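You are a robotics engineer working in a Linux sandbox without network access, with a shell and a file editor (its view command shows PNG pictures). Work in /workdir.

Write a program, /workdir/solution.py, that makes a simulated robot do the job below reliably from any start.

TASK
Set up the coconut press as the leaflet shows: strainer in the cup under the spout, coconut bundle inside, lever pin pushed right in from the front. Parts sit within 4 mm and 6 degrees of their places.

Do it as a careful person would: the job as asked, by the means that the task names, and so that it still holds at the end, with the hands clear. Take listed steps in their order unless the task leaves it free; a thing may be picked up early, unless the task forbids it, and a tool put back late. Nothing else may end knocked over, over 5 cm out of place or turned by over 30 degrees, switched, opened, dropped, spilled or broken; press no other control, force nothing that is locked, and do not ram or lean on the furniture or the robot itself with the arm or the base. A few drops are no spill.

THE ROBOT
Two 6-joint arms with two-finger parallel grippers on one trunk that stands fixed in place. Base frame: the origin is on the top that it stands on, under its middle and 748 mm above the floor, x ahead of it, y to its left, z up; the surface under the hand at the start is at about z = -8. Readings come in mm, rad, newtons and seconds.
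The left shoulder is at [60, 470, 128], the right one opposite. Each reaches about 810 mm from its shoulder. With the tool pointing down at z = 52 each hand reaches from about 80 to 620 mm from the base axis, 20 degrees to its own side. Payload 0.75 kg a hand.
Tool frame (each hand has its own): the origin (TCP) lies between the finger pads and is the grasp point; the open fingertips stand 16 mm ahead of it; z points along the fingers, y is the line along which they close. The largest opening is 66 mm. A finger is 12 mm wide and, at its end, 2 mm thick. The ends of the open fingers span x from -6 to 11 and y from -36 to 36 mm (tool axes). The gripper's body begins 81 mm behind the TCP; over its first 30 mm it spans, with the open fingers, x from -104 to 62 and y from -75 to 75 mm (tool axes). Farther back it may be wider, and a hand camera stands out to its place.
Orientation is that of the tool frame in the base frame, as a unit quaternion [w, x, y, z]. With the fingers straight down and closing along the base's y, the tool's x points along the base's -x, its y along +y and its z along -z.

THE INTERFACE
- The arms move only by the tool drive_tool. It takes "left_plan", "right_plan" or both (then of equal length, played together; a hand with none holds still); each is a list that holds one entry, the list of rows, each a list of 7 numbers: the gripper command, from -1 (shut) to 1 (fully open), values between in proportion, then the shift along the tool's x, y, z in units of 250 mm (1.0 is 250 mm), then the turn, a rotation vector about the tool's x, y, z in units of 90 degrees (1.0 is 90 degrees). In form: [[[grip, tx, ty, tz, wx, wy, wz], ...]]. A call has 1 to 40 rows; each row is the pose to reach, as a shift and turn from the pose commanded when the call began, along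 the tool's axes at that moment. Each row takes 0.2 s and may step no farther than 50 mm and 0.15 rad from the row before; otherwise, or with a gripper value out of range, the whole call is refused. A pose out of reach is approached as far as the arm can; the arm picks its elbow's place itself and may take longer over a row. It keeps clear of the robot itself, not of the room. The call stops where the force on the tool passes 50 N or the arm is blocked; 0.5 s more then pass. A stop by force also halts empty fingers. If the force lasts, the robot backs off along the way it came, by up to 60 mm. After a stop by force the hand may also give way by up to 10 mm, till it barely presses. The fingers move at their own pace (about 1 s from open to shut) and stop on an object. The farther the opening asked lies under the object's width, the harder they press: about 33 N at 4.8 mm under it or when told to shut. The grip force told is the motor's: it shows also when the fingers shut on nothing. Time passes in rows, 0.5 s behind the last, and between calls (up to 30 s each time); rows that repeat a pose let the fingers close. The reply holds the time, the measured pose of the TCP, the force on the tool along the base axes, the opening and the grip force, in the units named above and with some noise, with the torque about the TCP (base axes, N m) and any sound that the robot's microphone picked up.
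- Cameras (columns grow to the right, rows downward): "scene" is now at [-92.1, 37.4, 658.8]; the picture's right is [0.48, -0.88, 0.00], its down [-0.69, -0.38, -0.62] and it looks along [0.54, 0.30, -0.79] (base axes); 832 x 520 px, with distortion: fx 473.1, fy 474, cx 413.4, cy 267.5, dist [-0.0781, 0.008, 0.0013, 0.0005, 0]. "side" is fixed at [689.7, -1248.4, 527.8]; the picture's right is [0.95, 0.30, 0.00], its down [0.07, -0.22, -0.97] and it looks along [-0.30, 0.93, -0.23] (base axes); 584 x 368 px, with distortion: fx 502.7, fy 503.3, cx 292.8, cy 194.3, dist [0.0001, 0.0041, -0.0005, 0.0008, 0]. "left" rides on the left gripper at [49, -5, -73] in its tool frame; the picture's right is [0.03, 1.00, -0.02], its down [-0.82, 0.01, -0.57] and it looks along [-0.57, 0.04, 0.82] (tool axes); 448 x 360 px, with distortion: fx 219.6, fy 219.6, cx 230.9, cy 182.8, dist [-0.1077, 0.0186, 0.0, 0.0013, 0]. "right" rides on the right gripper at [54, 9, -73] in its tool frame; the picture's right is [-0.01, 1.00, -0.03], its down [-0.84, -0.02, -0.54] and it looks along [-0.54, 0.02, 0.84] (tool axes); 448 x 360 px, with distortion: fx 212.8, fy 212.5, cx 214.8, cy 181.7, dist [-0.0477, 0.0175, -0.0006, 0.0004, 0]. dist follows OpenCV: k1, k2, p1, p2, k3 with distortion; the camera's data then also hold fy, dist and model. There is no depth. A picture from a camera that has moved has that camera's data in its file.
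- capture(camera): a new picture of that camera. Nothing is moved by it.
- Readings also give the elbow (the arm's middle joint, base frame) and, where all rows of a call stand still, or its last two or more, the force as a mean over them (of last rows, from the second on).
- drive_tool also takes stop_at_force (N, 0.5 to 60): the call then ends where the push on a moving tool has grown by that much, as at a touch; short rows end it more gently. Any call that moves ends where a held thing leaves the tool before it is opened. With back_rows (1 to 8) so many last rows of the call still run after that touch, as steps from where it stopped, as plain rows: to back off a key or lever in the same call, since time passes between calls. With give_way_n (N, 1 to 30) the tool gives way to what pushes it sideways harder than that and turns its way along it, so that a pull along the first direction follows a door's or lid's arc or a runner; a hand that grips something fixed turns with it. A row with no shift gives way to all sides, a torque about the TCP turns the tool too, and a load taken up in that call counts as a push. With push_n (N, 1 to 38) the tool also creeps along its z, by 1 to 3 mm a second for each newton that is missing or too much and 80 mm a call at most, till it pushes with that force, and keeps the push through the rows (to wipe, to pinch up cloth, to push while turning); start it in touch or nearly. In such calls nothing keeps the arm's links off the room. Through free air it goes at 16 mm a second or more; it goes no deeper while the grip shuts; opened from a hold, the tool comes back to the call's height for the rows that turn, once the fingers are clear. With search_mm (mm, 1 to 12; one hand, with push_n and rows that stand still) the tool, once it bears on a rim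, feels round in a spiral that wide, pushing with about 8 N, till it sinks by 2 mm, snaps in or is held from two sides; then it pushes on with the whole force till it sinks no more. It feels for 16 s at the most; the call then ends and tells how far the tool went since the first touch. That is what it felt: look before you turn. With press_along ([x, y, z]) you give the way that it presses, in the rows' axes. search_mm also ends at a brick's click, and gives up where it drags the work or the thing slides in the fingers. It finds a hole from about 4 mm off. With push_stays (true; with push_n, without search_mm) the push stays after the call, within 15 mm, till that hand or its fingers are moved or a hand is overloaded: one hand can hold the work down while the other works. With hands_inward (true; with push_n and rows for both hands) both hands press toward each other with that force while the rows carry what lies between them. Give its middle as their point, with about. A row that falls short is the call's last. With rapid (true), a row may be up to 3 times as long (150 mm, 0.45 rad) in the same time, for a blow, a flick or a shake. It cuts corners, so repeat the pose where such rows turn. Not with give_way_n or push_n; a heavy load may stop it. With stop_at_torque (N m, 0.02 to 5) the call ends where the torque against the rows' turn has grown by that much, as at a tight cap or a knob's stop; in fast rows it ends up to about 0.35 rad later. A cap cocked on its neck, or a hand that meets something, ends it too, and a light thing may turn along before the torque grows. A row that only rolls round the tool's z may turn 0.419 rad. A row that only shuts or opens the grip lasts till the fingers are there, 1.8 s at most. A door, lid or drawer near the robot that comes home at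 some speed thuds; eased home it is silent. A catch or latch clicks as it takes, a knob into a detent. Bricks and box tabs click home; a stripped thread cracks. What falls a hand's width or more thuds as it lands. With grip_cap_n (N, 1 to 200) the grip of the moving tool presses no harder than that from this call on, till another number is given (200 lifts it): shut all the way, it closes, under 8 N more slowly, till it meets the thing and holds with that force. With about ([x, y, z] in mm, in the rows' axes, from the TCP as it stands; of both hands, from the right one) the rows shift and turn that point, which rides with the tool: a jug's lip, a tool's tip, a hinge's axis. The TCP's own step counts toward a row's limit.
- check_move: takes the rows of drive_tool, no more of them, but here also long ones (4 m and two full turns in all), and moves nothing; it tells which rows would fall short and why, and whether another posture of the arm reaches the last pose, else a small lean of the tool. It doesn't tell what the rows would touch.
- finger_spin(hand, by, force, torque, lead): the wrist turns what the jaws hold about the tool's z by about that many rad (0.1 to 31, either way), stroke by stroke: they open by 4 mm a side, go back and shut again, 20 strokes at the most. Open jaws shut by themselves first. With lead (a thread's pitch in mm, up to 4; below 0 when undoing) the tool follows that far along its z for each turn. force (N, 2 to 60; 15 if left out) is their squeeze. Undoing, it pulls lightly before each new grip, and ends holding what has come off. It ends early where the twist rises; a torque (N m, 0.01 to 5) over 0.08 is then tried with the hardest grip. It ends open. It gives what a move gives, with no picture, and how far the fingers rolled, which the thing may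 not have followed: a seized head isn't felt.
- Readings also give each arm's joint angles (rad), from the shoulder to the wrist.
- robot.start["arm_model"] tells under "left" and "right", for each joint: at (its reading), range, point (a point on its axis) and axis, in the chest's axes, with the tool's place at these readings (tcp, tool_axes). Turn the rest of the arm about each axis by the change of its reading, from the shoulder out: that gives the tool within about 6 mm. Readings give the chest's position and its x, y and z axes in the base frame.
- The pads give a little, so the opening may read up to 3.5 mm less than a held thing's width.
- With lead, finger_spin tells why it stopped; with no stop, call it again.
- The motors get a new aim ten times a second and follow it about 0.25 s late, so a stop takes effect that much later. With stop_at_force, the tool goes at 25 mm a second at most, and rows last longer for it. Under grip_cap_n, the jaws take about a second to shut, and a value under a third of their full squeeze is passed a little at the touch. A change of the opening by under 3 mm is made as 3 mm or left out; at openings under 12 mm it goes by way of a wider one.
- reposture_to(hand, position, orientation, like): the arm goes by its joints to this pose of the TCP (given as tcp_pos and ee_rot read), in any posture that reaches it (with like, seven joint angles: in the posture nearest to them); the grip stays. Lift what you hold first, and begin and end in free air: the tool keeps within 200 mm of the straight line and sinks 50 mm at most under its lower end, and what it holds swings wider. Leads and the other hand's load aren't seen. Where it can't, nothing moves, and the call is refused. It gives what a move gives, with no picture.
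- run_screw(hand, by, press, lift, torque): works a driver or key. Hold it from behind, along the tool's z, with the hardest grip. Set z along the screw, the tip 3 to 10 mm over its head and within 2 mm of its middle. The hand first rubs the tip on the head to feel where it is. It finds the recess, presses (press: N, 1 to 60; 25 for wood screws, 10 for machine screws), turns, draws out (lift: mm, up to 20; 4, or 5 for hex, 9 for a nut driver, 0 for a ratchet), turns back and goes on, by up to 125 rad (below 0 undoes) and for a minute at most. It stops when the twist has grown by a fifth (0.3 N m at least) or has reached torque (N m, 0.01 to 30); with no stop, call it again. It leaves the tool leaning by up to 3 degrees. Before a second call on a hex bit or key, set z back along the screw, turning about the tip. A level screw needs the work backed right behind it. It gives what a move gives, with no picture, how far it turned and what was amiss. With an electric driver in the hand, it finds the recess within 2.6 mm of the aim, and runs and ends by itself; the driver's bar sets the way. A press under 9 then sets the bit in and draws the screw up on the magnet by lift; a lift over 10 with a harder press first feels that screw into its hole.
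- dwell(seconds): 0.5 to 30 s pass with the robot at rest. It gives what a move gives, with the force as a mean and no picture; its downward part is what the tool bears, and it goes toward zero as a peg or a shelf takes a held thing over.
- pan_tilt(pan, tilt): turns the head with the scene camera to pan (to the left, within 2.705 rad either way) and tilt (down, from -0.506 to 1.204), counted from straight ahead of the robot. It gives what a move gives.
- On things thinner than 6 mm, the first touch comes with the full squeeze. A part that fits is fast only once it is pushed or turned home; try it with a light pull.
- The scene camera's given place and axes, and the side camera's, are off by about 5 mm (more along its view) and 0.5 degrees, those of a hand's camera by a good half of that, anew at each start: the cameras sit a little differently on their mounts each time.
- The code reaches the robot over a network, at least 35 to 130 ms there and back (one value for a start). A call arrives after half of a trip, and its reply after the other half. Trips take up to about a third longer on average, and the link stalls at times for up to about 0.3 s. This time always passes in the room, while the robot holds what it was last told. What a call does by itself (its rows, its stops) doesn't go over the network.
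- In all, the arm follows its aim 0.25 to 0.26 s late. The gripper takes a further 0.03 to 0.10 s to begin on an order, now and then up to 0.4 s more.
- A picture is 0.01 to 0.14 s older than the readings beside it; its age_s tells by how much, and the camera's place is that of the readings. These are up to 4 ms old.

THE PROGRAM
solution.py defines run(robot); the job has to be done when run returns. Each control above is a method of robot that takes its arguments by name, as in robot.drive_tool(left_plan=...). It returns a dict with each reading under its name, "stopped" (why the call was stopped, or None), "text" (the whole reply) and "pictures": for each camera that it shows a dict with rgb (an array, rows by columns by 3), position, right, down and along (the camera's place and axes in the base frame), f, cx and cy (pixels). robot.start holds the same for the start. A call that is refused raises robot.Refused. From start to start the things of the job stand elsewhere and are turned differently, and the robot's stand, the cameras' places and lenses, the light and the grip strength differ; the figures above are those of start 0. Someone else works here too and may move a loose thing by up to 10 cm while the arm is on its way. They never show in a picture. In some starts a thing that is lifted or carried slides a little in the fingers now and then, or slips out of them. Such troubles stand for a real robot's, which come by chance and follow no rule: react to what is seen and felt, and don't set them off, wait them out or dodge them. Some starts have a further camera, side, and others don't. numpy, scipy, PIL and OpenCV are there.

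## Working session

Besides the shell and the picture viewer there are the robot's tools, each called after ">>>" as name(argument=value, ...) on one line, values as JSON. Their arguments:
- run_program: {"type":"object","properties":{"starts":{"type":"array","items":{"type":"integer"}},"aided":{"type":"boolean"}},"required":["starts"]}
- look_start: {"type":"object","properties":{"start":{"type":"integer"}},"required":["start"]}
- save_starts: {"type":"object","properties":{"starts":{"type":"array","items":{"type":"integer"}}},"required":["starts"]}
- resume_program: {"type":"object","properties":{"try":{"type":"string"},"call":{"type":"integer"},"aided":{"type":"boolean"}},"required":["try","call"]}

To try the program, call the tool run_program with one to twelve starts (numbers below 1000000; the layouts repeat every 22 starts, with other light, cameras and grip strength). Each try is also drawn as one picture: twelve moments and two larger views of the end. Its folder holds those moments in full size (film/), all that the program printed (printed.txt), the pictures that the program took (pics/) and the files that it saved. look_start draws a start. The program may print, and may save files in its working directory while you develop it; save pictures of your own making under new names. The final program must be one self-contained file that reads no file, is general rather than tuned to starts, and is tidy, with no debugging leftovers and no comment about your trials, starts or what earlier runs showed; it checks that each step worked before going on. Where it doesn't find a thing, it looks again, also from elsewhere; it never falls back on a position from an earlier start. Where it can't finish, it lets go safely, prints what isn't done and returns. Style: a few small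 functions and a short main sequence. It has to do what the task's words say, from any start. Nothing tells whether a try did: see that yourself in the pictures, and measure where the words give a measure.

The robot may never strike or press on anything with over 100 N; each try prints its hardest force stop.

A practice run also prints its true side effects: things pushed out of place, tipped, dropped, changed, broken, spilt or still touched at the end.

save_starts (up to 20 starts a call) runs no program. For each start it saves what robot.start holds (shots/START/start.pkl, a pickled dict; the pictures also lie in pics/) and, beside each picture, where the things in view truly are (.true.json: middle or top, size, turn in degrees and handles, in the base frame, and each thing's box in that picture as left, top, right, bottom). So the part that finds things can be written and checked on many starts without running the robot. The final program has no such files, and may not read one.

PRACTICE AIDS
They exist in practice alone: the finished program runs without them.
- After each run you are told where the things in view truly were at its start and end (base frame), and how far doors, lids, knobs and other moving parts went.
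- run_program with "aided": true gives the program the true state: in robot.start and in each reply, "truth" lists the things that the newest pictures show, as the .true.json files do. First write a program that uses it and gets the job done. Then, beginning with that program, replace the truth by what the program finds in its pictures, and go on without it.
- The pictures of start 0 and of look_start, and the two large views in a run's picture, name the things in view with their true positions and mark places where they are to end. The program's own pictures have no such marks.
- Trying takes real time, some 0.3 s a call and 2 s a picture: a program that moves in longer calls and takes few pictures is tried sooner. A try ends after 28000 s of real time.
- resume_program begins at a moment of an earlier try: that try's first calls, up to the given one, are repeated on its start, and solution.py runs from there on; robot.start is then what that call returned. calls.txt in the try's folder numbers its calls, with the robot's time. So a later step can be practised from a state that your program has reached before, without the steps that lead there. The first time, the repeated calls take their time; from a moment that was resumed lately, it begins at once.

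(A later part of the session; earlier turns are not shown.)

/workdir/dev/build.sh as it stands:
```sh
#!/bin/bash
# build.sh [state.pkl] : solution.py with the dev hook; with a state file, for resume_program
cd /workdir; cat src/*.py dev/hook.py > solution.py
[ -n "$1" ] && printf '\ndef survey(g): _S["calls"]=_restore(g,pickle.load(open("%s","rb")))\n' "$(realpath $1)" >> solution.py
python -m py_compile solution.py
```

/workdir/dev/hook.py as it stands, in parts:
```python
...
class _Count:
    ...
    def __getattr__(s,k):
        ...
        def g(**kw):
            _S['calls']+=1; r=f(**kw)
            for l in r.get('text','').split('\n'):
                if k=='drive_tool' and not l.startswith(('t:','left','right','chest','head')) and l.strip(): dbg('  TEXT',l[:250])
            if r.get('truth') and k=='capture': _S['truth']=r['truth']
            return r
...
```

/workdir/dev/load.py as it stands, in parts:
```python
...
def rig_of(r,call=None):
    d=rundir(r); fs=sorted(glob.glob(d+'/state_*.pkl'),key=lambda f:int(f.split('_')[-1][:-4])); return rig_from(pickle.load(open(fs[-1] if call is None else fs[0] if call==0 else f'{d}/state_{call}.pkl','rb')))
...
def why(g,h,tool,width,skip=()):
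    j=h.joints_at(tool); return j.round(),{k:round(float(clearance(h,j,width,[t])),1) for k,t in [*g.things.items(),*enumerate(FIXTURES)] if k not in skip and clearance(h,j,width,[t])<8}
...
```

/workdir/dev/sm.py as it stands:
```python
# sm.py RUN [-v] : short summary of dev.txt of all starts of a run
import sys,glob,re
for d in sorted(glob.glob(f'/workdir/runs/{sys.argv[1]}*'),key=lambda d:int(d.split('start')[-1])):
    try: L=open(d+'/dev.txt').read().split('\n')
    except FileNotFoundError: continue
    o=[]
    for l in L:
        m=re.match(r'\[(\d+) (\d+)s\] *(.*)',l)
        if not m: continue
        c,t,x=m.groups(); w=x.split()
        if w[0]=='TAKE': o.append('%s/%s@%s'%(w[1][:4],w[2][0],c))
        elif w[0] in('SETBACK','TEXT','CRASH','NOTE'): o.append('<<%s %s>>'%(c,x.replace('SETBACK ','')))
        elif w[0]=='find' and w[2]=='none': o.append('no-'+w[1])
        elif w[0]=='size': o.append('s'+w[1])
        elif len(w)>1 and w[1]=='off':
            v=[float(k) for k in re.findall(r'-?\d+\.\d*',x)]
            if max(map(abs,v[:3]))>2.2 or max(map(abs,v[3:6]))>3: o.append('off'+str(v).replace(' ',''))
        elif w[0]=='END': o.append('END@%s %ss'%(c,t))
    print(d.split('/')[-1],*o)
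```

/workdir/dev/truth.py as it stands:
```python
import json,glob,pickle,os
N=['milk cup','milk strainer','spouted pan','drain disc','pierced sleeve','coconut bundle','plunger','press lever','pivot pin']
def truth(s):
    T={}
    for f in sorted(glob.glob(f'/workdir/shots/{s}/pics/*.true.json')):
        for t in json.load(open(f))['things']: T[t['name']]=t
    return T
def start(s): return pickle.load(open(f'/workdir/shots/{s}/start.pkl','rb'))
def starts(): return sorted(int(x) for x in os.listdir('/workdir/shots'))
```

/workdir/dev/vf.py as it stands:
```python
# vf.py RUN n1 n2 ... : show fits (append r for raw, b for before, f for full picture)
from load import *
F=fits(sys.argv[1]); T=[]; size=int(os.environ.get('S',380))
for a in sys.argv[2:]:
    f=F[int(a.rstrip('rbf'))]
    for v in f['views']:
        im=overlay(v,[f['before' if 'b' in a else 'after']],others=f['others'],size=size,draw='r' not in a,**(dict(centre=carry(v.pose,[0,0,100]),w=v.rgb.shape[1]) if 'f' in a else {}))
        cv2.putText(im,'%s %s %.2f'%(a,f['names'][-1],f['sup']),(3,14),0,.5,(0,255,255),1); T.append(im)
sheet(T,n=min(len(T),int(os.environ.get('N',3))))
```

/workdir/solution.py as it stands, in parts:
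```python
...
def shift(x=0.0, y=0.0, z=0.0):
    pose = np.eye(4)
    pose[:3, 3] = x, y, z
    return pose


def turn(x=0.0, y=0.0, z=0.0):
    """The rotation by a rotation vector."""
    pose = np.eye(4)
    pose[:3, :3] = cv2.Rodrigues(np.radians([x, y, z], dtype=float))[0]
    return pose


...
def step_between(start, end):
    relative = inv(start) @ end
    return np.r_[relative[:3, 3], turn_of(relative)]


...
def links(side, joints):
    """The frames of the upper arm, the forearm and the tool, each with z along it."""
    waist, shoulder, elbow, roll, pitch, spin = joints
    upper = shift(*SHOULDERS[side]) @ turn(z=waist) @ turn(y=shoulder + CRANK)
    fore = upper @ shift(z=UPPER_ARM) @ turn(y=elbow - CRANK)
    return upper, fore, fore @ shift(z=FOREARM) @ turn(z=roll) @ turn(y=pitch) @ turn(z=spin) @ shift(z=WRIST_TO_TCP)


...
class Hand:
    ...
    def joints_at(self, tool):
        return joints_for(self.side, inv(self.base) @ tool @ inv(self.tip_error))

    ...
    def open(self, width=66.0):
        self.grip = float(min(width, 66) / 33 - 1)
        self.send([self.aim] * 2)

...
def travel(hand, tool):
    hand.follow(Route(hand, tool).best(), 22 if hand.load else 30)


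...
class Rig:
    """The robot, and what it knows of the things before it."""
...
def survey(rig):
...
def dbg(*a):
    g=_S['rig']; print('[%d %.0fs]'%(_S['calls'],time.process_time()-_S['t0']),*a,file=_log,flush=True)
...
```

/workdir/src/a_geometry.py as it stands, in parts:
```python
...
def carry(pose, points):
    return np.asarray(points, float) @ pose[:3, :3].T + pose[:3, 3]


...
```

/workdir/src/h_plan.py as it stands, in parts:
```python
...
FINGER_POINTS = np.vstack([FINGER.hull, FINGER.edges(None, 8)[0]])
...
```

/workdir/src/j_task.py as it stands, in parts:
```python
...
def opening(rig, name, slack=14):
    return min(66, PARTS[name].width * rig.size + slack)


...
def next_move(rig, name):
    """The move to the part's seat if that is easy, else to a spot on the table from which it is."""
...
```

```bash
cd /workdir && sed -i "s/if k=='drive_tool' and not l.startswith(('t:','left','right','chest','head')) and l.strip():/if k=='drive_tool' and not l.startswith(('t:','left','right','chest','head')) and l.strip() and 'stops so far' not in l:/" dev/hook.py && sed -i "s/        if not m: continue/        if not m or 'stops so far' in l: continue/" dev/sm.py && python dev/sm.py 018 | cut -c1-1500; grep -v "stops so far" runs/018_start3/dev.txt | sed -n '/TAKE lever/,$p' | head -30 | cut -c1-260
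```

```text
018_start1 s0.965 cup/l@35 stra/l@76 pan/l@111 disc/l@149 slee/l@182 bund/r@221 bund/l@262 off[2.3,-3.1,-0.0,0.0,-0.8,-0.0] plun/l@314 leve/l@353 pin/r@399 <<452 the pin is not where it should be>> no-pin END@471 98s
018_start2 s0.965 cup/l@36 stra/l@73 <<76 the strainer is not where it should be>> stra/l@93 pan/l@129 <<145 TEXT stopped in row 7 (left hand): the held thing left the tool; the commanded pose is now the measured one>> <<145 the left arm was stopped: stopped in row 7 (left hand): the held thing left the tool; the commanded pose is now the measured one>> <<152 the pan is not in the fingers>> pan/l@168 disc/l@208 slee/l@253 bund/l@294 plun/l@340 leve/l@391 pin/r@442 <<476 the fingers don't get round the pin>> pin/r@493 pin/l@527 END@582 105s
018_start3 s1.046 cup/l@35 stra/l@75 pan/l@110 disc/l@144 slee/l@175 bund/l@218 off[-1.7,-3.6,0.0,-0.0,-1.4,0.0] plun/l@268 leve/l@307 <<322 TEXT stopped in row 2 (left hand): the force on the tool passed its limit at 52 N (the readings are from after the stop); the commanded pose is now the measured one>> <<322 the left arm was stopped: stopped in row 2 (left hand): the force on the tool passed its limit at 52 N (the readings are from after the stop); the commanded pose is now the measured one>> leve/l@322 <<341 TEXT stopped in row 2 (left hand): the force on the tool passed its limit at 57 N (the readings are from after the stop); the commanded pose is now the measured one>> <<341 the left arm was stopped: stopped in row 2 (left hand): the force on the tool passed its limit at 57 N (the readings are from after the stop); the commanded pose is now the measured one>> leve/l@341 <<358 TEXT stopped in row 2 (left hand): the force on the tool passed its limit at 58 N (the readings are from after the stop); the commanded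 pose is now the measured one>> <<358 the left arm was stopped: stopped in row 2 (left hand): the force on the tool passed its limit at 58 N (the readings are from after the stop); the commanded pose is now the measured one>> leve/l@358 <<375 TEXT stopped in row 2 (left hand): the force on the tool passed its limit at 55 N (the readings are from after the stop); the commanded pose is now the measured one>> <<375 the left arm was stopped: stopped in row 2 (left han
018_start4 s0.988 cup/l@35 <<45 the left arm was stopped: out of reach>> cup/l@45 <<59 the left arm was stopped: out of reach>> cup/l@59 <<69 the left arm was stopped: out of reach>> cup/l@69 <<79 the left arm was stopped: out of reach>> cup/l@79 <<90 the left arm was stopped: out of reach>> cup/l@90 <<100 the left arm was stopped: out of reach>> cup/l@100 <<110 the left arm was stopped: out of reach>> cup/l@110 <<120 the left arm was stopped: out of reach>> END@122 45s
018_start6 s0.926 cup/l@35 stra/l@73 pan/l@114 disc/l@154 slee/l@192 bund/r@228 bund/l@268 <<277 the bundle is not where it should be>> bund/l@295 <<304 the bundle is not where it should be>> bund/l@322 <<336 the bundle is not where it should be>> bund/l@354 off[2.9,-0.7,-0.0,-0.0,-0.1,0.0] END@392 90s
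018_start7 s0.956 cup/l@35 stra/l@74 pan/l@116 disc/l@151 slee/l@191 bund/l@236 plun/r@282 plun/l@325 leve/l@368 <<383 TEXT stopped in row 2 (left hand): the force on the tool passed its limit at 51 N (the readings are from after the stop); the commanded pose is now the measured one>> <<383 the left arm was stopped: stopped in row 2 (left hand): the force on the tool passed its limit at 51 N (the readings are from after the stop); the commanded pose is now the measured one>> leve/l@383 <<408 the fingers don't get round the lever>> leve/l@425 <<445 the fingers don't get round the lever>> leve/l@461 <<482 the fingers don't get round the lever>> leve/l@499 <<520 the fingers don't get round the lever>> END@522 98s
[307 79s] TAKE lever left effort 15.7 seat tilt 45 [-80.   8. 141.  75.  44. -45.]
[310 79s]   fit#87 lever 0.77 [-1.1  0.8  0.9  0.  -0.   0.3]
[314 79s]   settle 2 [-0.2  0.4 -0.6]
[315 79s]   fit#88 lever 0.72 [-0.3 -0.1 -0.6  0.  -0.  -0.2]
[322 79s]   TEXT stopped in row 2 (left hand): the force on the tool passed its limit at 52 N (the readings are from after the stop); the commanded pose is now the measured one
[322 79s] SETBACK the left arm was stopped: stopped in row 2 (left hand): the force on the tool passed its limit at 52 N (the readings are from after the stop); the commanded pose is now the measured one
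[322 80s] TAKE lever left effort 16.3 seat tilt 45 [-79.   7. 141.  75.  44. -45.]
[325 80s]   fit#89 lever 0.78 [ 0.1  0.1 -0.   0.   0.   0.1]
[332 80s]   settle 11 [ 0.3 -0.5  0.7]
[333 80s]   fit#90 lever 0.72 [ 0.1  0.2  0.4 -0.   0.  -0.1]
[341 80s]   TEXT stopped in row 2 (left hand): the force on the tool passed its limit at 57 N (the readings are from after the stop); the commanded pose is now the measured one
[341 80s] SETBACK the left arm was stopped: stopped in row 2 (left hand): the force on the tool passed its limit at 57 N (the readings are from after the stop); the commanded pose is now the measured one
[341 81s] TAKE lever left effort 16.9 seat tilt 45 [-79.   7. 141.  75.  44. -45.]
[344 81s]   fit#91 lever 0.76 [-0.3  0.2 -0.6 -0.   0.  -0. ]
[350 81s]   settle 11 [-0.5  0.2 -0.2]
[351 81s]   fit#92 lever 0.71 [ 0.1 -0.3  0.2 -0.  -0.   0.1]
[358 81s]   TEXT stopped in row 2 (left hand): the force on the tool passed its limit at 58 N (the readings are from after the stop); the commanded pose is now the measured one
[358 81s] SETBACK the left arm was stopped: stopped in row 2 (left hand): the force on the tool passed its limit at 58 N (the readings are from after the stop); the commanded pose is now the measured one
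[358 82s] TAKE lever left effort 16.7 seat tilt 45 [-79.   7. 141.  75.  44. -45.]
[361 82s]   fit#93 lever 0.76 [ 0.   0.6 -0.1  0.   0.  -0. ]
[367 82s]   settle 10 [ 0.3 -0.3  0.8]
[368 82s]   fit#94 lever 0.71 [ 0.3 -0.4  0.1 -0.   0.  -0.2]
[375 82s]   TEXT stopped in row 2 (left hand): the force on the tool passed its limit at 55 N (the readings are from after the stop); the commanded pose is now the measured one
[375 82s] SETBACK the left arm was stopped: stopped in row 2 (left hand): the force on the tool passed its limit at 55 N (the readings are from after the stop); the commanded pose is now the measured one
[375 83s] TAKE lever left effort 16.8 seat tilt 45 [-79.   7. 141.  75.  44. -45.]
[378 83s]   fit#95 lever 0.76 [-0.1 -0.2  0.2 -0.   0.   0.3]
[382 83s]   settle 8 [-0.1  0.6 -0.6]
[383 83s]   fit#96 lever 0.70 [ 0.1  0.2  0.4  0.   0.  -0. ]
[390 83s]   creep 4.0 -0,-7,-8 5,-10,-2 5,-9,5 -33,-8,25 -33,-8,25 -33,-8,25 -33,-8,25 F [-23.  20.  31.]
[394 83s]   creep -2.0 -18,14,9 9,12,6 -8,-6,21 F [ 1. -4. -4.]
```

```bash
cd /workdir && ls runs/018_start3 runs/018_start3/film; cat runs/018_start3/printed.txt | head -30; sed -n 305,325p runs/018_start3/calls.txt | cut -c1-200
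```

```text
runs/018_start3:
calls.txt
dev.txt
film
film.png
fits.pkl
pics
printed.txt
solution.py
state_110.pkl
state_144.pkl
state_175.pkl
state_218.pkl
state_268.pkl
state_307.pkl
state_322.pkl
state_341.pkl
state_35.pkl
state_358.pkl
state_375.pkl
state_396.pkl
state_412.pkl
state_433.pkl
state_450.pkl
state_75.pkl
sweep_35.pkl
sweep_412.pkl
sweep_448.pkl

runs/018_start3/film:
00_0s.png
01_28s.png
02_58s.png
03_117s.png
04_149s.png
05_185s.png
06_232s.png
07_289s.png
08_360s.png
09_493s.png
10_610s.png
11_689s.png
305 476.7 s drive_tool
306 478.2 s drive_tool
307 478.3 s capture
308 484.8 s drive_tool
309 485.8 s drive_tool
310 486.0 s capture
311 487.5 s drive_tool
312 489.0 s drive_tool
313 490.0 s drive_tool
314 491.0 s drive_tool
315 491.2 s capture
316 492.3 s drive_tool
317 493.4 s drive_tool
318 494.4 s drive_tool
319 495.4 s drive_tool
320 496.5 s drive_tool
321 497.6 s drive_tool
322 498.4 s drive_tool
323 502.3 s drive_tool
324 503.8 s drive_tool
325 503.9 s capture
```

View /workdir/runs/018_start3/film.png

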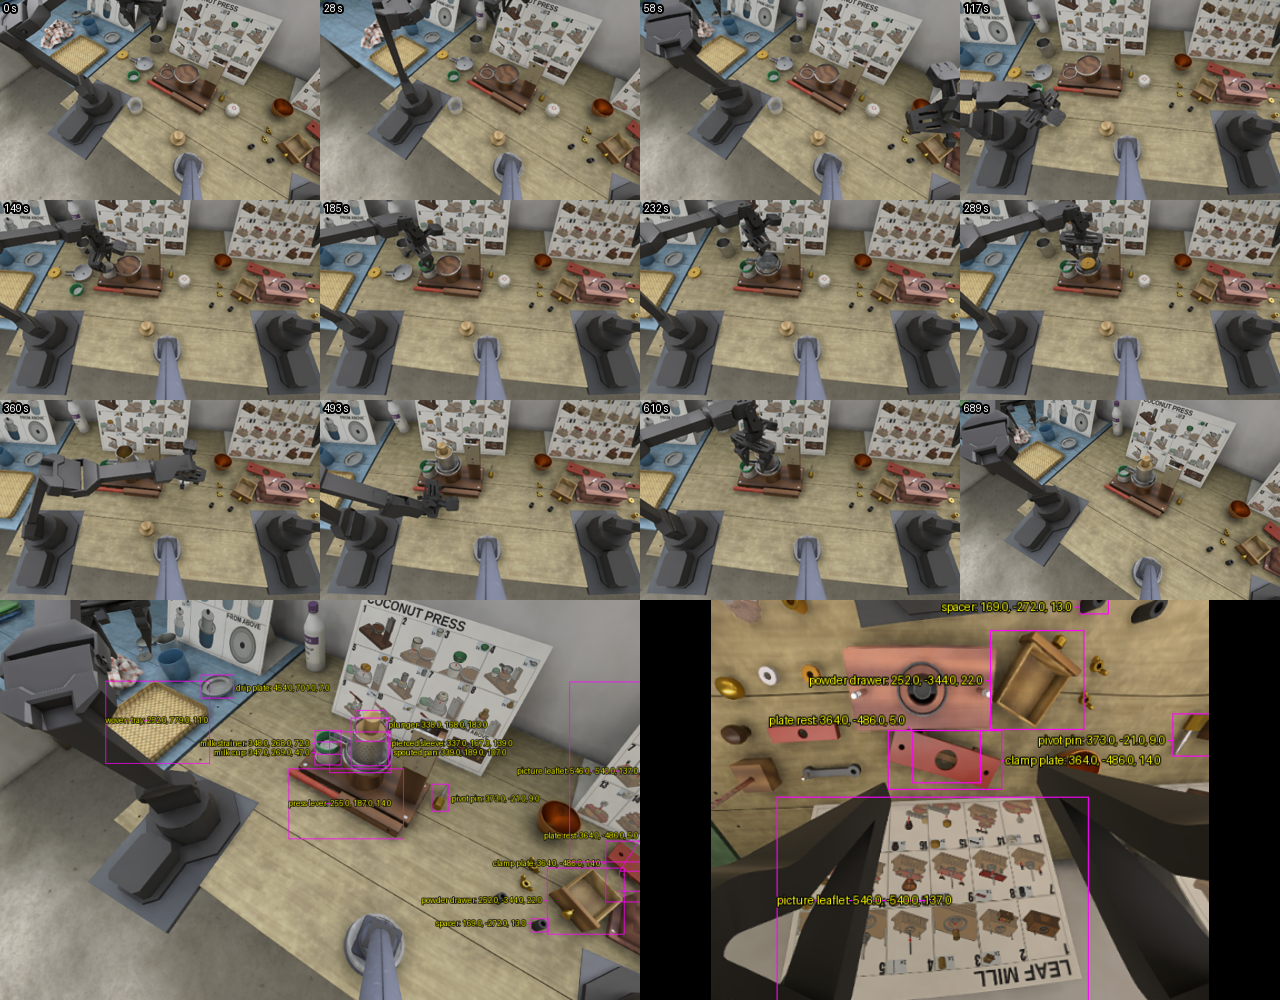

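```bash
cd /workdir && grep -v "stops so far" runs/018_start7/dev.txt | sed -n '/TAKE lever/,$p' | head -30 | cut -c1-220; cd dev; python vf.py 018_start3 87rf 88rf 88f
```

```text
[368 80s] TAKE lever left effort 12.8 seat tilt 45 [-80.  18. 124.  66.  49. -38.]
[371 80s]   fit#93 lever 0.70 [ 1.9 -0.3 -1.   0.   0.  -0.1]
[375 80s]   settle 2 [-0.1 -0.2 -1.6]
[376 80s]   fit#94 lever 0.64 [ 0.2  0.2 -0.4  0.   0.  -0.1]
[383 80s]   TEXT stopped in row 2 (left hand): the force on the tool passed its limit at 51 N (the readings are from after the stop); the commanded pose is now the measured one
[383 80s] SETBACK the left arm was stopped: stopped in row 2 (left hand): the force on the tool passed its limit at 51 N (the readings are from after the stop); the commanded pose is now the measured one
[383 81s] TAKE lever left effort 13.0 seat tilt 45 [-80.  19. 124.  66.  49. -38.]
[386 81s]   fit#95 lever 0.69 [-0.1  0.1  0.7  0.  -0.   0.3]
[393 81s]   settle 11 [-0.7  0.1  0.2]
[394 81s]   fit#96 lever 0.65 [-0.2 -0.4 -0.3  0.   0.  -0.2]
[402 81s]   creep 7.0 -13,-13,12 -3,-20,3 -8,10,-7 -29,-7,20 -47,-6,38 -47,-6,38 -49,-9,36 -49,-9,36 F [-20.  24.  30.]
[406 81s]   creep -0.0 16,1,3 11,-8,15 6,0,6 F [ 1. -6. -5.]
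[408 81s] SETBACK the fingers don't get round the lever
[425 84s]   fit#97 whole 0.41 [-0.2 -0.8 -0.6 -0.   0.  -0.2]
[425 86s] find lever [277.7 186.1   6.9] yaw -93 tilt 0 sup 0.63 like 0.27
[425 87s] TAKE lever left effort 12.7 seat tilt 45 [-80.  18. 124.  66.  49. -38.]
[428 87s]   fit#98 lever 0.70 [ 2.3 -0.4 -1.2  0.   0.  -0.1]
[430 87s]   settle 0 [-0.6  0.1  0.2]
[431 87s]   fit#99 lever 0.64 [-0.4 -0.  -0.1  0.   0.   0. ]
[438 87s]   creep 6.0 -1,5,-11 -7,4,-9 5,11,-4 -45,8,36 -45,6,39 -45,6,39 -45,1,39 F [-22.  28.  33.]
[443 87s]   creep -1.0 2,-6,6 -1,1,7 5,3,-9 -4,-9,10 F [ 1. -6. -4.]
[445 87s] SETBACK the fingers don't get round the lever
[461 90s]   fit#100 whole 0.43 [-0.2  0.4 -0.3 -0.   0.  -0.1]
[461 92s] find lever [278.2 186.3   6.5] yaw -93 tilt 0 sup 0.60 like 0.27
[461 93s] TAKE lever left effort 12.8 seat tilt 45 [-79.  18. 124.  66.  49. -38.]
[464 93s]   fit#101 lever 0.69 [ 1.8 -0.9 -1.3 -0.   0.  -0. ]
[468 93s]   settle 2 [-0.5  0.2 -0.3]
[469 93s]   fit#102 lever 0.67 [ 0.5  0.2  0.3  0.  -0.  -0.1]
[476 93s]   creep 6.8 5,7,1 4,11,-6 -8,-3,-0 -54,-4,34 -50,-4,35 -50,-4,35 -51,-6,34 F [-19.  22.  29.]
[480 93s]   creep 0.2 -2,1,-1 6,-1,-1 6,4,4 F [ 1. -6. -5.]
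```

```bash
cd /workdir/dev && cat > /tmp/t1.py <<'E'
from load import *
for r,c in (('018_start3',307),('018_start7',368),('018_start4',35),('018_start2',442)):
    g=rig_of(r,c); name='lever' if c in(307,368) else 'cup' if c==35 else 'pin'
    m=next_move(g,name); t=g.things[name].pose@m.twist@m.grip
    tips=FINGER_POINTS+[0,opening(g,name)/2,0]; P=carry(t,np.vstack([tips,tips*[1,-1,1]]))
    print(r,name,m.hand.side,'%.1f'%m.effort,'lowest finger over table %.1f'%(P[:,2].min()-g.table),why(g,m.hand,t,opening(g,name),[name]),t[:3,3],t[:3,0],t[:3,2])
E
python /tmp/t1.py 2>&1 | tail; cp /tmp/t1.py t1.py; python t1.py | tail; cd ..; sed -n '/TAKE cup/,$p' runs/018_start4/dev.txt | head -12 | cut -c1-250; grep -v "stops so far" runs/018_start2/dev.txt | sed -n '/TAKE pin/,$p' | head -9 | cut -c1-250
```

```text
Traceback (most recent call last):
  File "/tmp/t1.py", line 1, in <module>
    from load import *
ModuleNotFoundError: No module named 'load'
018_start3 lever left 15.7 lowest finger over table -3.8 (array([-80.,   8., 141.,  75.,  44., -45.]), {'press': 1.9}) [250.67 202.08  18.53] [ 0.13  0.99 -0.  ] [ 0.7  -0.09 -0.71]
018_start7 lever left 12.8 lowest finger over table -4.5 (array([-80.,  18., 124.,  66.,  49., -38.]), {}) [267.8  137.15  14.34] [ 0.04  1.   -0.  ] [ 0.71 -0.03 -0.71]
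018_start4 cup left 1.7 lowest finger over table 31.9 (array([-50., -25., 152.,  -0.,  53., -50.]), {}) [172.68 334.82  44.3 ] [-1. -0. -0.] [ 0. -0. -1.]
018_start2 pin right 15.0 lowest finger over table -6.6 (array([49., 43., 73., 24., 37., 23.]), {}) [429.52  23.45  13.15] [-0.97 -0.11 -0.22] [ 0.14  0.53 -0.84]
[35 41s] TAKE cup left effort 1.7 seat tilt 0 [-50. -25. 152.  -0.  53. -50.]
[38 41s]   fit#1 cup 0.64 [ 1.4 -0.7  0.9  0.   0.   0. ]
[40 41s]   settle 0 [ 0.3 -0.2  0. ]
[41 41s]   fit#2 cup 0.71 [-0.3  0.7 -0.5  0.  -0.   0. ]
[45 41s] SETBACK the left arm was stopped: out of reach
[45 41s] TAKE cup left effort 1.7 seat tilt 0 [-50. -25. 152.   0.  53. -50.]
[48 41s]   fit#3 cup 0.64 [-0.3 -0.1  0.2 -0.   0.  -0. ]
[54 41s]   settle 7 [ 0.1 -0.7  0.2]
[55 42s]   fit#4 cup 0.71 [ 0.6 -0.2  0.2 -0.  -0.  -0. ]
[59 42s] SETBACK the left arm was stopped: out of reach
[59 42s] TAKE cup left effort 1.7 seat tilt 0 [-50. -25. 151.  -0.  53. -50.]
[62 42s]   fit#5 cup 0.66 [-0.6  0.3 -0.2 -0.   0.   0. ]
[442 87s] TAKE pin right effort 15.0 [220.   0.] tilt 33 [49. 43. 73. 24. 37. 23.]
[448 88s]   fit#104 pin 0.54 [ 1.4  0.7  0.3  0.  -0.   2. ]
[458 88s]   settle 8 [-1.1  0.1 -1.8]
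[459 88s]   fit#105 pin 0.55 [ 0.  -0.6  0.3 -0.  -0.   0. ]
[468 88s]   creep 4.0 5,-10,7 -3,3,11 3,4,11 17,-2,56 24,8,57 31,16,59 28,13,60 30,11,59 33,13,60 F [-1. -3. 16.]
[474 88s]   creep -0.2 -35,9,-59 -6,-4,-29 12,10,-9 9,9,-2 2,1,3 F [ 8. 10. -4.]
[476 88s] SETBACK the fingers don't get round the pin
[493 90s]   fit#106 whole 0.57 [ 0.8  0.2 -0.4 -0.  -0.  -0.1]
[493 91s] find pin [429.6  29.6   2.5] yaw 16 tilt 0 sup 0.48 like 0.16
```

```bash
cd /workdir
python - <<'E'
import pickle,numpy as np
s=pickle.load(open('/workdir/shots/4/start.pkl','rb'))
m=s['arm_model']['left']
print([np.degrees(j['range']).round() for j in (m['joints'] if 'joints' in m else m)] if not isinstance(m,dict) or 'joints' in m else m)
E
dev/build.sh runs/018_start4/state_35.pkl; cat >> solution.py <<'E'
def _run(robot):
    g=Rig(robot); survey(g); h=g.hands['left']
    m=next_move(g,'cup'); t=g.things['cup'].pose@m.twist@m.grip
    travel(h,t@shift(z=-60))
    def chk(t):
        p=links('left',h.joints_at(t)-h.offsets)[2]
        r=robot.check_move(left_plan=[[[1.0,*(step_between(h.aim,p)/np.repeat([250,90],3)).tolist()]]])
        return r
    r=chk(t); dbg(r.keys(), r['text'])
    for a in range(0,360,45):
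        tt=t@turn(z=a); dbg(a,h.joints_at(tt).round(),chk(tt)['text'][:200])
E
```

```text
{'at': [0.62553, -0.23736, 0.0, 1.52158, 0.00017, 1.87064, 0.62396], 'range': [[-3.05433, 3.05433], [-1.81514, 1.22173], [0.0, 0.0], [0.03491, 3.10669], [-3.05433, 3.05433], [-1.8326, 2.19911], [-3.05433, 3.05433]], 'point': [[60.0, 470.0, -48.0], [60.0, 470.0, 0.0], [60.0, 470.0, 0.0], [49.7, 477.4, 305.6], [205.3, 365.1, 362.2], [283.0, 308.9, 390.4], [281.9, 309.7, 285.7]], 'axis': [[0.0, 0.0, -1.0], [0.5855, 0.8107, 0.0], [0.0, 0.0, 0.0], [0.5855, 0.8107, 0.0], [-0.7776, 0.5616, -0.2827], [0.5855, 0.8107, -0.0001], [0.0109, -0.0077, 0.9999]], 'slides': [False, False, False, False, False, False, False], 'tcp': [280.9, 310.5, 190.7], 'tool_axes': [[-0.9999, 0.0008, 0.0101], [0.0009, 1.0, 0.0077], [-0.0101, 0.0077, -0.9999]]}
```

>>> resume_program(try="018_start4", call=35)

```text
start 4: the program ran to its end; ended at 72 s after 10 calls; force stops 0; side effects: none; picture: runs/019_start4/film.png
truly, at the start (base frame, mm): milk cup middle [168.0, 338.0, 22.0], turned -88.0 degrees; milk strainer middle [324.0, 493.0, 10.0], turned -126.0 degrees; spouted pan middle [334.0, 382.0, 9.0], turned -105.0 degrees; drain disc middle [451.0, 93.0, 4.0], turned 77.0 degrees; pierced sleeve middle [437.0, 217.0, 35.0], turned -128.0 degrees; coconut bundle middle [290.0, -64.0, 18.0], turned -78.0 degrees; plunger middle [470.0, 400.0, 25.0], turned 71.0 degrees; press lever middle [245.0, 149.0, 12.0], turned -95.0 degrees; pivot pin middle [368.0, -99.0, 7.0], turned -92.0 degrees; powder drawer middle [249.0, -379.0, 22.0], turned -77.0 degrees; clamp plate middle [423.0, -562.0, 14.0], turned -111.0 degrees; plate rest middle [423.0, -562.0, 4.0], turned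 -111.0 degrees; copper hopper middle [468.0, -325.0, 25.0], turned -110.0 degrees; spacer middle [171.0, -297.0, 13.0], turned -138.0 degrees; spacer middle [274.0, -239.0, 13.0], turned -133.0 degrees; picture leaflet middle [601.0, -552.0, 128.0], turned -91.0 degrees
truly, at the end (base frame, mm): milk cup middle [168.0, 338.0, 22.0], turned -88.0 degrees; milk strainer middle [324.0, 493.0, 10.0], turned -126.0 degrees; spouted pan middle [334.0, 382.0, 9.0], turned -105.0 degrees; drain disc middle [451.0, 93.0, 4.0], turned 77.0 degrees; pierced sleeve middle [437.0, 217.0, 35.0], turned -128.0 degrees; coconut bundle middle [290.0, -64.0, 18.0], turned -78.0 degrees; plunger middle [470.0, 400.0, 25.0], turned 71.0 degrees; press lever middle [245.0, 149.0, 12.0], turned -95.0 degrees; pivot pin middle [368.0, -99.0, 7.0], turned -92.0 degrees; powder drawer middle [249.0, -379.0, 22.0], turned -77.0 degrees; clamp plate middle [423.0, -562.0, 14.0], turned -111.0 degrees; plate rest middle [423.0, -562.0, 4.0], turned -111.0 degrees; spacer middle [171.0, -297.0, 13.0], turned -138.0 degrees; copper hopper middle [468.0, -325.0, 25.0], turned -110.0 degrees; spacer middle [274.0, -239.0, 13.0], turned -133.0 degrees; picture leaflet middle [601.0, -552.0, 128.0], turned -91.0 degrees
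```

```bash
cd /workdir && cat runs/019*/dev.txt | cut -c1-600
```

```text
[37 0s] dict_keys(['stopped', 'text', 'left hand would fall short', 'pictures']) left hand would fall short: row 1 (row 1: the arm would meet the robot's body; short by 6.0 mm and 0.0 rad; no clear posture reaches the last pose from here; it does with the tool turned by [-0.017, 0.262, -0.017] rad about the base axes)
[38 0s] 0 [-50. -25. 152.  -0.  53. -50.] left hand would fall short: row 1 (row 1: the arm would meet the robot's body; short by 6.0 mm and 0.0 rad; no clear posture reaches the last pose from here; it does with the tool turned by [-0.017, 0
[39 0s] 45 [-50. -25. 152.  -0.  53.  -5.] every row is in reach
[40 0s] 90 [-50. -25. 152.  -0.  53.  40.] every row is in reach
[41 0s] 135 [-50. -25. 152.  -0.  53.  85.] left hand would fall short: row 1 (row 1: the arm would meet the robot's body; short by 6.0 mm and 0.227 rad; no clear posture reaches the last pose from here; it does with the tool turned by [0.175, 
[42 0s] 180 [-50. -25. 152.  -0.  53. 130.] left hand would fall short: row 1 (row 1: the arm would meet the robot's body; short by 7.0 mm and 0.349 rad; no clear posture reaches the last pose from here; it does with the tool turned by [0.262, 
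[43 0s] 225 [-50. -24. 151.  -0.  53. 175.] left hand would fall short: row 1 (row 1: joint 6 at its end (1 is at the shoulder); short by 3.0 mm and 0.122 rad; another posture of the arm reaches the last pose)
[44 0s] 270 [ -50.  -25.  152.   -0.   53. -140.] every row is in reach
[45 0s] 315 [-50. -25. 152.  -0.  53. -95.] left hand would fall short: row 1 (row 1: the arm would meet the robot's body; short by 9.0 mm and 0.122 rad; no clear posture reaches the last pose from here; it does with the tool turned by [-0.017,
[45 0s] END
```

```bash
cd /workdir; sed -n '/TAKE bundle/,$p' runs/018_start6/dev.txt | cut -c1-150 | head -48; sed -n '/TAKE pin/,$p' runs/018_start1/dev.txt | cut -c1-220
```

```text
[228 66s] TAKE bundle right effort 8.3 [220. -40.] tilt 0 [53. 24. 94. -0. 62. 53.]
[234 66s]   fit#62 bundle 0.45 [ 0.3  0.3  0.   0.  -0.  -0. ]
[238 66s]   settle 2 [ 0.4 -0.4 -1. ]
[239 66s]   fit#63 bundle 0.43 [0.4 0.2 0.  0.  0.  0. ]
[244 66s]   creep 0.0 -1,-7,39 4,9,0 -1,2,8 6,-9,7 7,4,0 F [1. 0. 4.]
[245 66s]   shut 45.7 4.2
[247 66s]   fit#64 bundle 0.36 [ 0.3  0.3 -0.   0.  -4.  -0. ]
[249 68s]   fit#65 bundle 0.38 [ 0.   0.1  0.  -0.  -0.1 -0. ]
[252 68s]   settle 3 [ 0.6  0.1 -2. ]
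[253 68s]   fit#66 bundle 0.39 [ 0.  0.  0.  0.  0. -0.]
[257 68s]   settle 4 [ 0.  -0.3 -0.7]
[259 68s]   creep -0.5 9,9,6 7,3,-5 F [ 0. -1.  1.]
[265 68s]   creep -1.6 1,-10,-47 -13,9,-26 -2,9,1 -8,-7,-17 8,-3,16 F [ 3.  8. -3.]
[268 68s]   fit#67 bundle 0.58 [-0.6  0.7 -0.   0.  -2.2 -0. ]
[268 69s] TAKE bundle left effort 4.4 seat tilt 2 [-73.  45.  57.   1.  79.  47.]
[274 69s]   fit#68 bundle 0.35 [-1.   2.6 -0.  -0.  -0.   0. ]
[276 69s]   settle 0 [0.6 0.1 1.1]
[277 69s]   fit#69 bundle 0.30 [ 0.3 -0.2 -0.  -0.  -0.   0. ]
[277 69s] SETBACK the bundle is not where it should be
[295 71s]   fit#70 whole 0.48 [ 0.2  1.  -3.   0.  -0.  -0.2]
[295 72s] find bundle [219.6 -39.9  -4.5] yaw -0 tilt 0 sup 0.53 like 0.27
[295 72s] TAKE bundle left effort 4.3 seat tilt 0 [-72.  43.  61.   0.  76.  48.]
[300 73s]   fit#71 bundle 0.38 [-2.4 -1.3 -0.  -0.  -0.   0. ]
[303 73s]   settle 1 [0.3 0.2 1.1]
[304 73s]   fit#72 bundle 0.31 [-0.4  0.2  0.   0.  -0.   0. ]
[304 73s] SETBACK the bundle is not where it should be
[322 75s]   fit#73 whole 0.47 [-0.6  0.8 -0.5 -0.   0.  -0.2]
[322 75s] find bundle [219.8 -39.5  -4.1] yaw 0 tilt 0 sup 0.46 like 0.27
[322 81s] find bundle [219.7 -38.5  -3.7] yaw -0 tilt 3 sup 0.49 like 0.27
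[322 81s] TAKE bundle left effort 4.3 seat tilt 0 [-72.  43.  61.   0.  76.  48.]
[327 82s]   fit#74 bundle 0.39 [-3.4 -1.5 -0.   0.   0.  -0. ]
[335 82s]   settle 6 [ 0.  -0.1 -0.2]
[336 82s]   fit#75 bundle 0.30 [ 0.5 -0.1 -0.  -0.   0.  -0. ]
[336 82s] SETBACK the bundle is not where it should be
[354 84s]   fit#76 whole 0.49 [ 0.2 -0.3 -0.1  0.  -0.  -0.2]
[354 85s] find bundle [219.6 -39.5  -3.5] yaw -0 tilt 0 sup 0.49 like 0.27
[354 85s] TAKE bundle left effort 4.3 seat tilt 0 [-72.  43.  61.   0.  76.  48.]
[359 85s]   fit#77 bundle 0.39 [-2.3 -1.5  0.  -0.   0.  -0. ]
[361 85s]   settle 0 [-0.7  0.2  0.3]
[362 85s]   fit#78 bundle 0.35 [-1.  -0.2 -0.  -0.  -0.   0. ]
[366 85s]   creep -0.7 0,11,-3 5,-3,13 -10,3,2 -17,13,-32 F [-3.  9.  1.]
[367 85s]   shut 47.5 2.7
[369 86s]   fit#79 bundle 0.32 [ 0.  -1.6  0.  -0.   1.4 -0. ]
[372 88s]   fit#80 bundle 0.33 [ 0.1 -0.1 -0.  -0.   1.1 -0. ]
[372 88s]   fit#81 whole 0.63 [ 1.  -2.2  2.4 -0.  -0.   0.1]
[372 89s]   fit#82 whole 0.64 [ 0.1  0.   0.4  0.  -0.   0. ]
[373 89s]   settle 1 [ 0.8 -0.3  0.4]
[374 89s]   fit#83 bundle 0.34 [-0.1  0.  -0.  -0.   0.6  0. ]
[399 87s] TAKE pin right effort 4.1 seat tilt 25 [ 64.  20. 110. -34.  47.  94.]
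[405 87s]   fit#104 pin 0.59 [ 0.9  0.1  0.2 -0.   0.  -0.8]
[412 87s]   settle 5 [ 0.4 -0.5 -0.5]
[413 88s]   fit#105 pin 0.58 [-0.2 -0.3  0.3  0.   0.  -0.6]
[418 88s]   creep -0.2 -3,3,12 -1,6,2 -13,2,-5 -6,-6,-5 4,-7,-0 F [-3. -5.  1.]
[419 88s]   shut 20.2 21.7
[421 88s]   fit#106 pin 0.55 [-0.  -0.3 -0.9 -0.5  0.3 -0.6]
[423 90s]   fit#107 pin 0.55 [ 0.4 -0.  -0.6 -0.3 -0.5  0.3]
[423 90s]   fit#108 whole 0.59 [-1.8  0.4  1.1  0.  -0.  -0.1]
[423 90s]   fit#109 whole 0.68 [-0.4 -0.3  0.1  0.   0.   0. ]
[424 90s]   settle 1 [ 0.2  0.1 -0.9]
[425 90s]   fit#110 pin 0.54 [-0.1  0.   0.2 -0.3  0.2  0.1]
[425 91s]   fit#111 whole 0.59 [-0.9 -0.   0.6 -0.   0.   0. ]
[425 91s]   fit#112 whole 0.70 [-0.3 -0.5 -0.1 -0.  -0.   0. ]
[433 91s]   settle 8 [ 0.6 -0.7 -0.1]
[445 91s]   creep -0.2 7,9,-15 9,10,14 -17,8,13 11,1,0 -24,-3,-1 -18,-3,-5 16,2,-13 22,7,-4 -6,-1,-7 0,2,-3 -0,1,3 2,1,5 F [ -4. -14.  -7.]
[449 91s]   creep -0.6 -2,-2,9 5,-0,2 3,-3,8 F [ -4. -15.  -6.]
[452 91s]   fit#113 whole 0.59 [-0.2  1.  -0.2  0.  -0.  -0.1]
[452 91s]   fit#114 pin 0.28 [-1.8 -1.5 -1.3 -0.3  2.1 -3.4]
[452 91s] SETBACK the pin is not where it should be
[469 94s]   fit#115 whole 0.55 [ 1.7 -1.2 -1.5  0.   0.   0.1]
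[469 95s] find pin none
[469 98s] find pin [273.2  37.8 203.6] yaw 6 tilt 14 sup 0.52 like 0.25
[471 98s] END
```

```bash
cd /workdir/dev && S=300 N=4 python vf.py 018_start6 63 69 69r 74 && cp /tmp/a.png /tmp/b.png && S=300 N=4 python vf.py 018_start1 110 114 114r 114rf && python -c "
import cv2,numpy as np
cv2.imwrite('/tmp/a.png',np.vstack([cv2.imread('/tmp/b.png'),cv2.imread('/tmp/a.png')]))"
```

```text
(no output)
```

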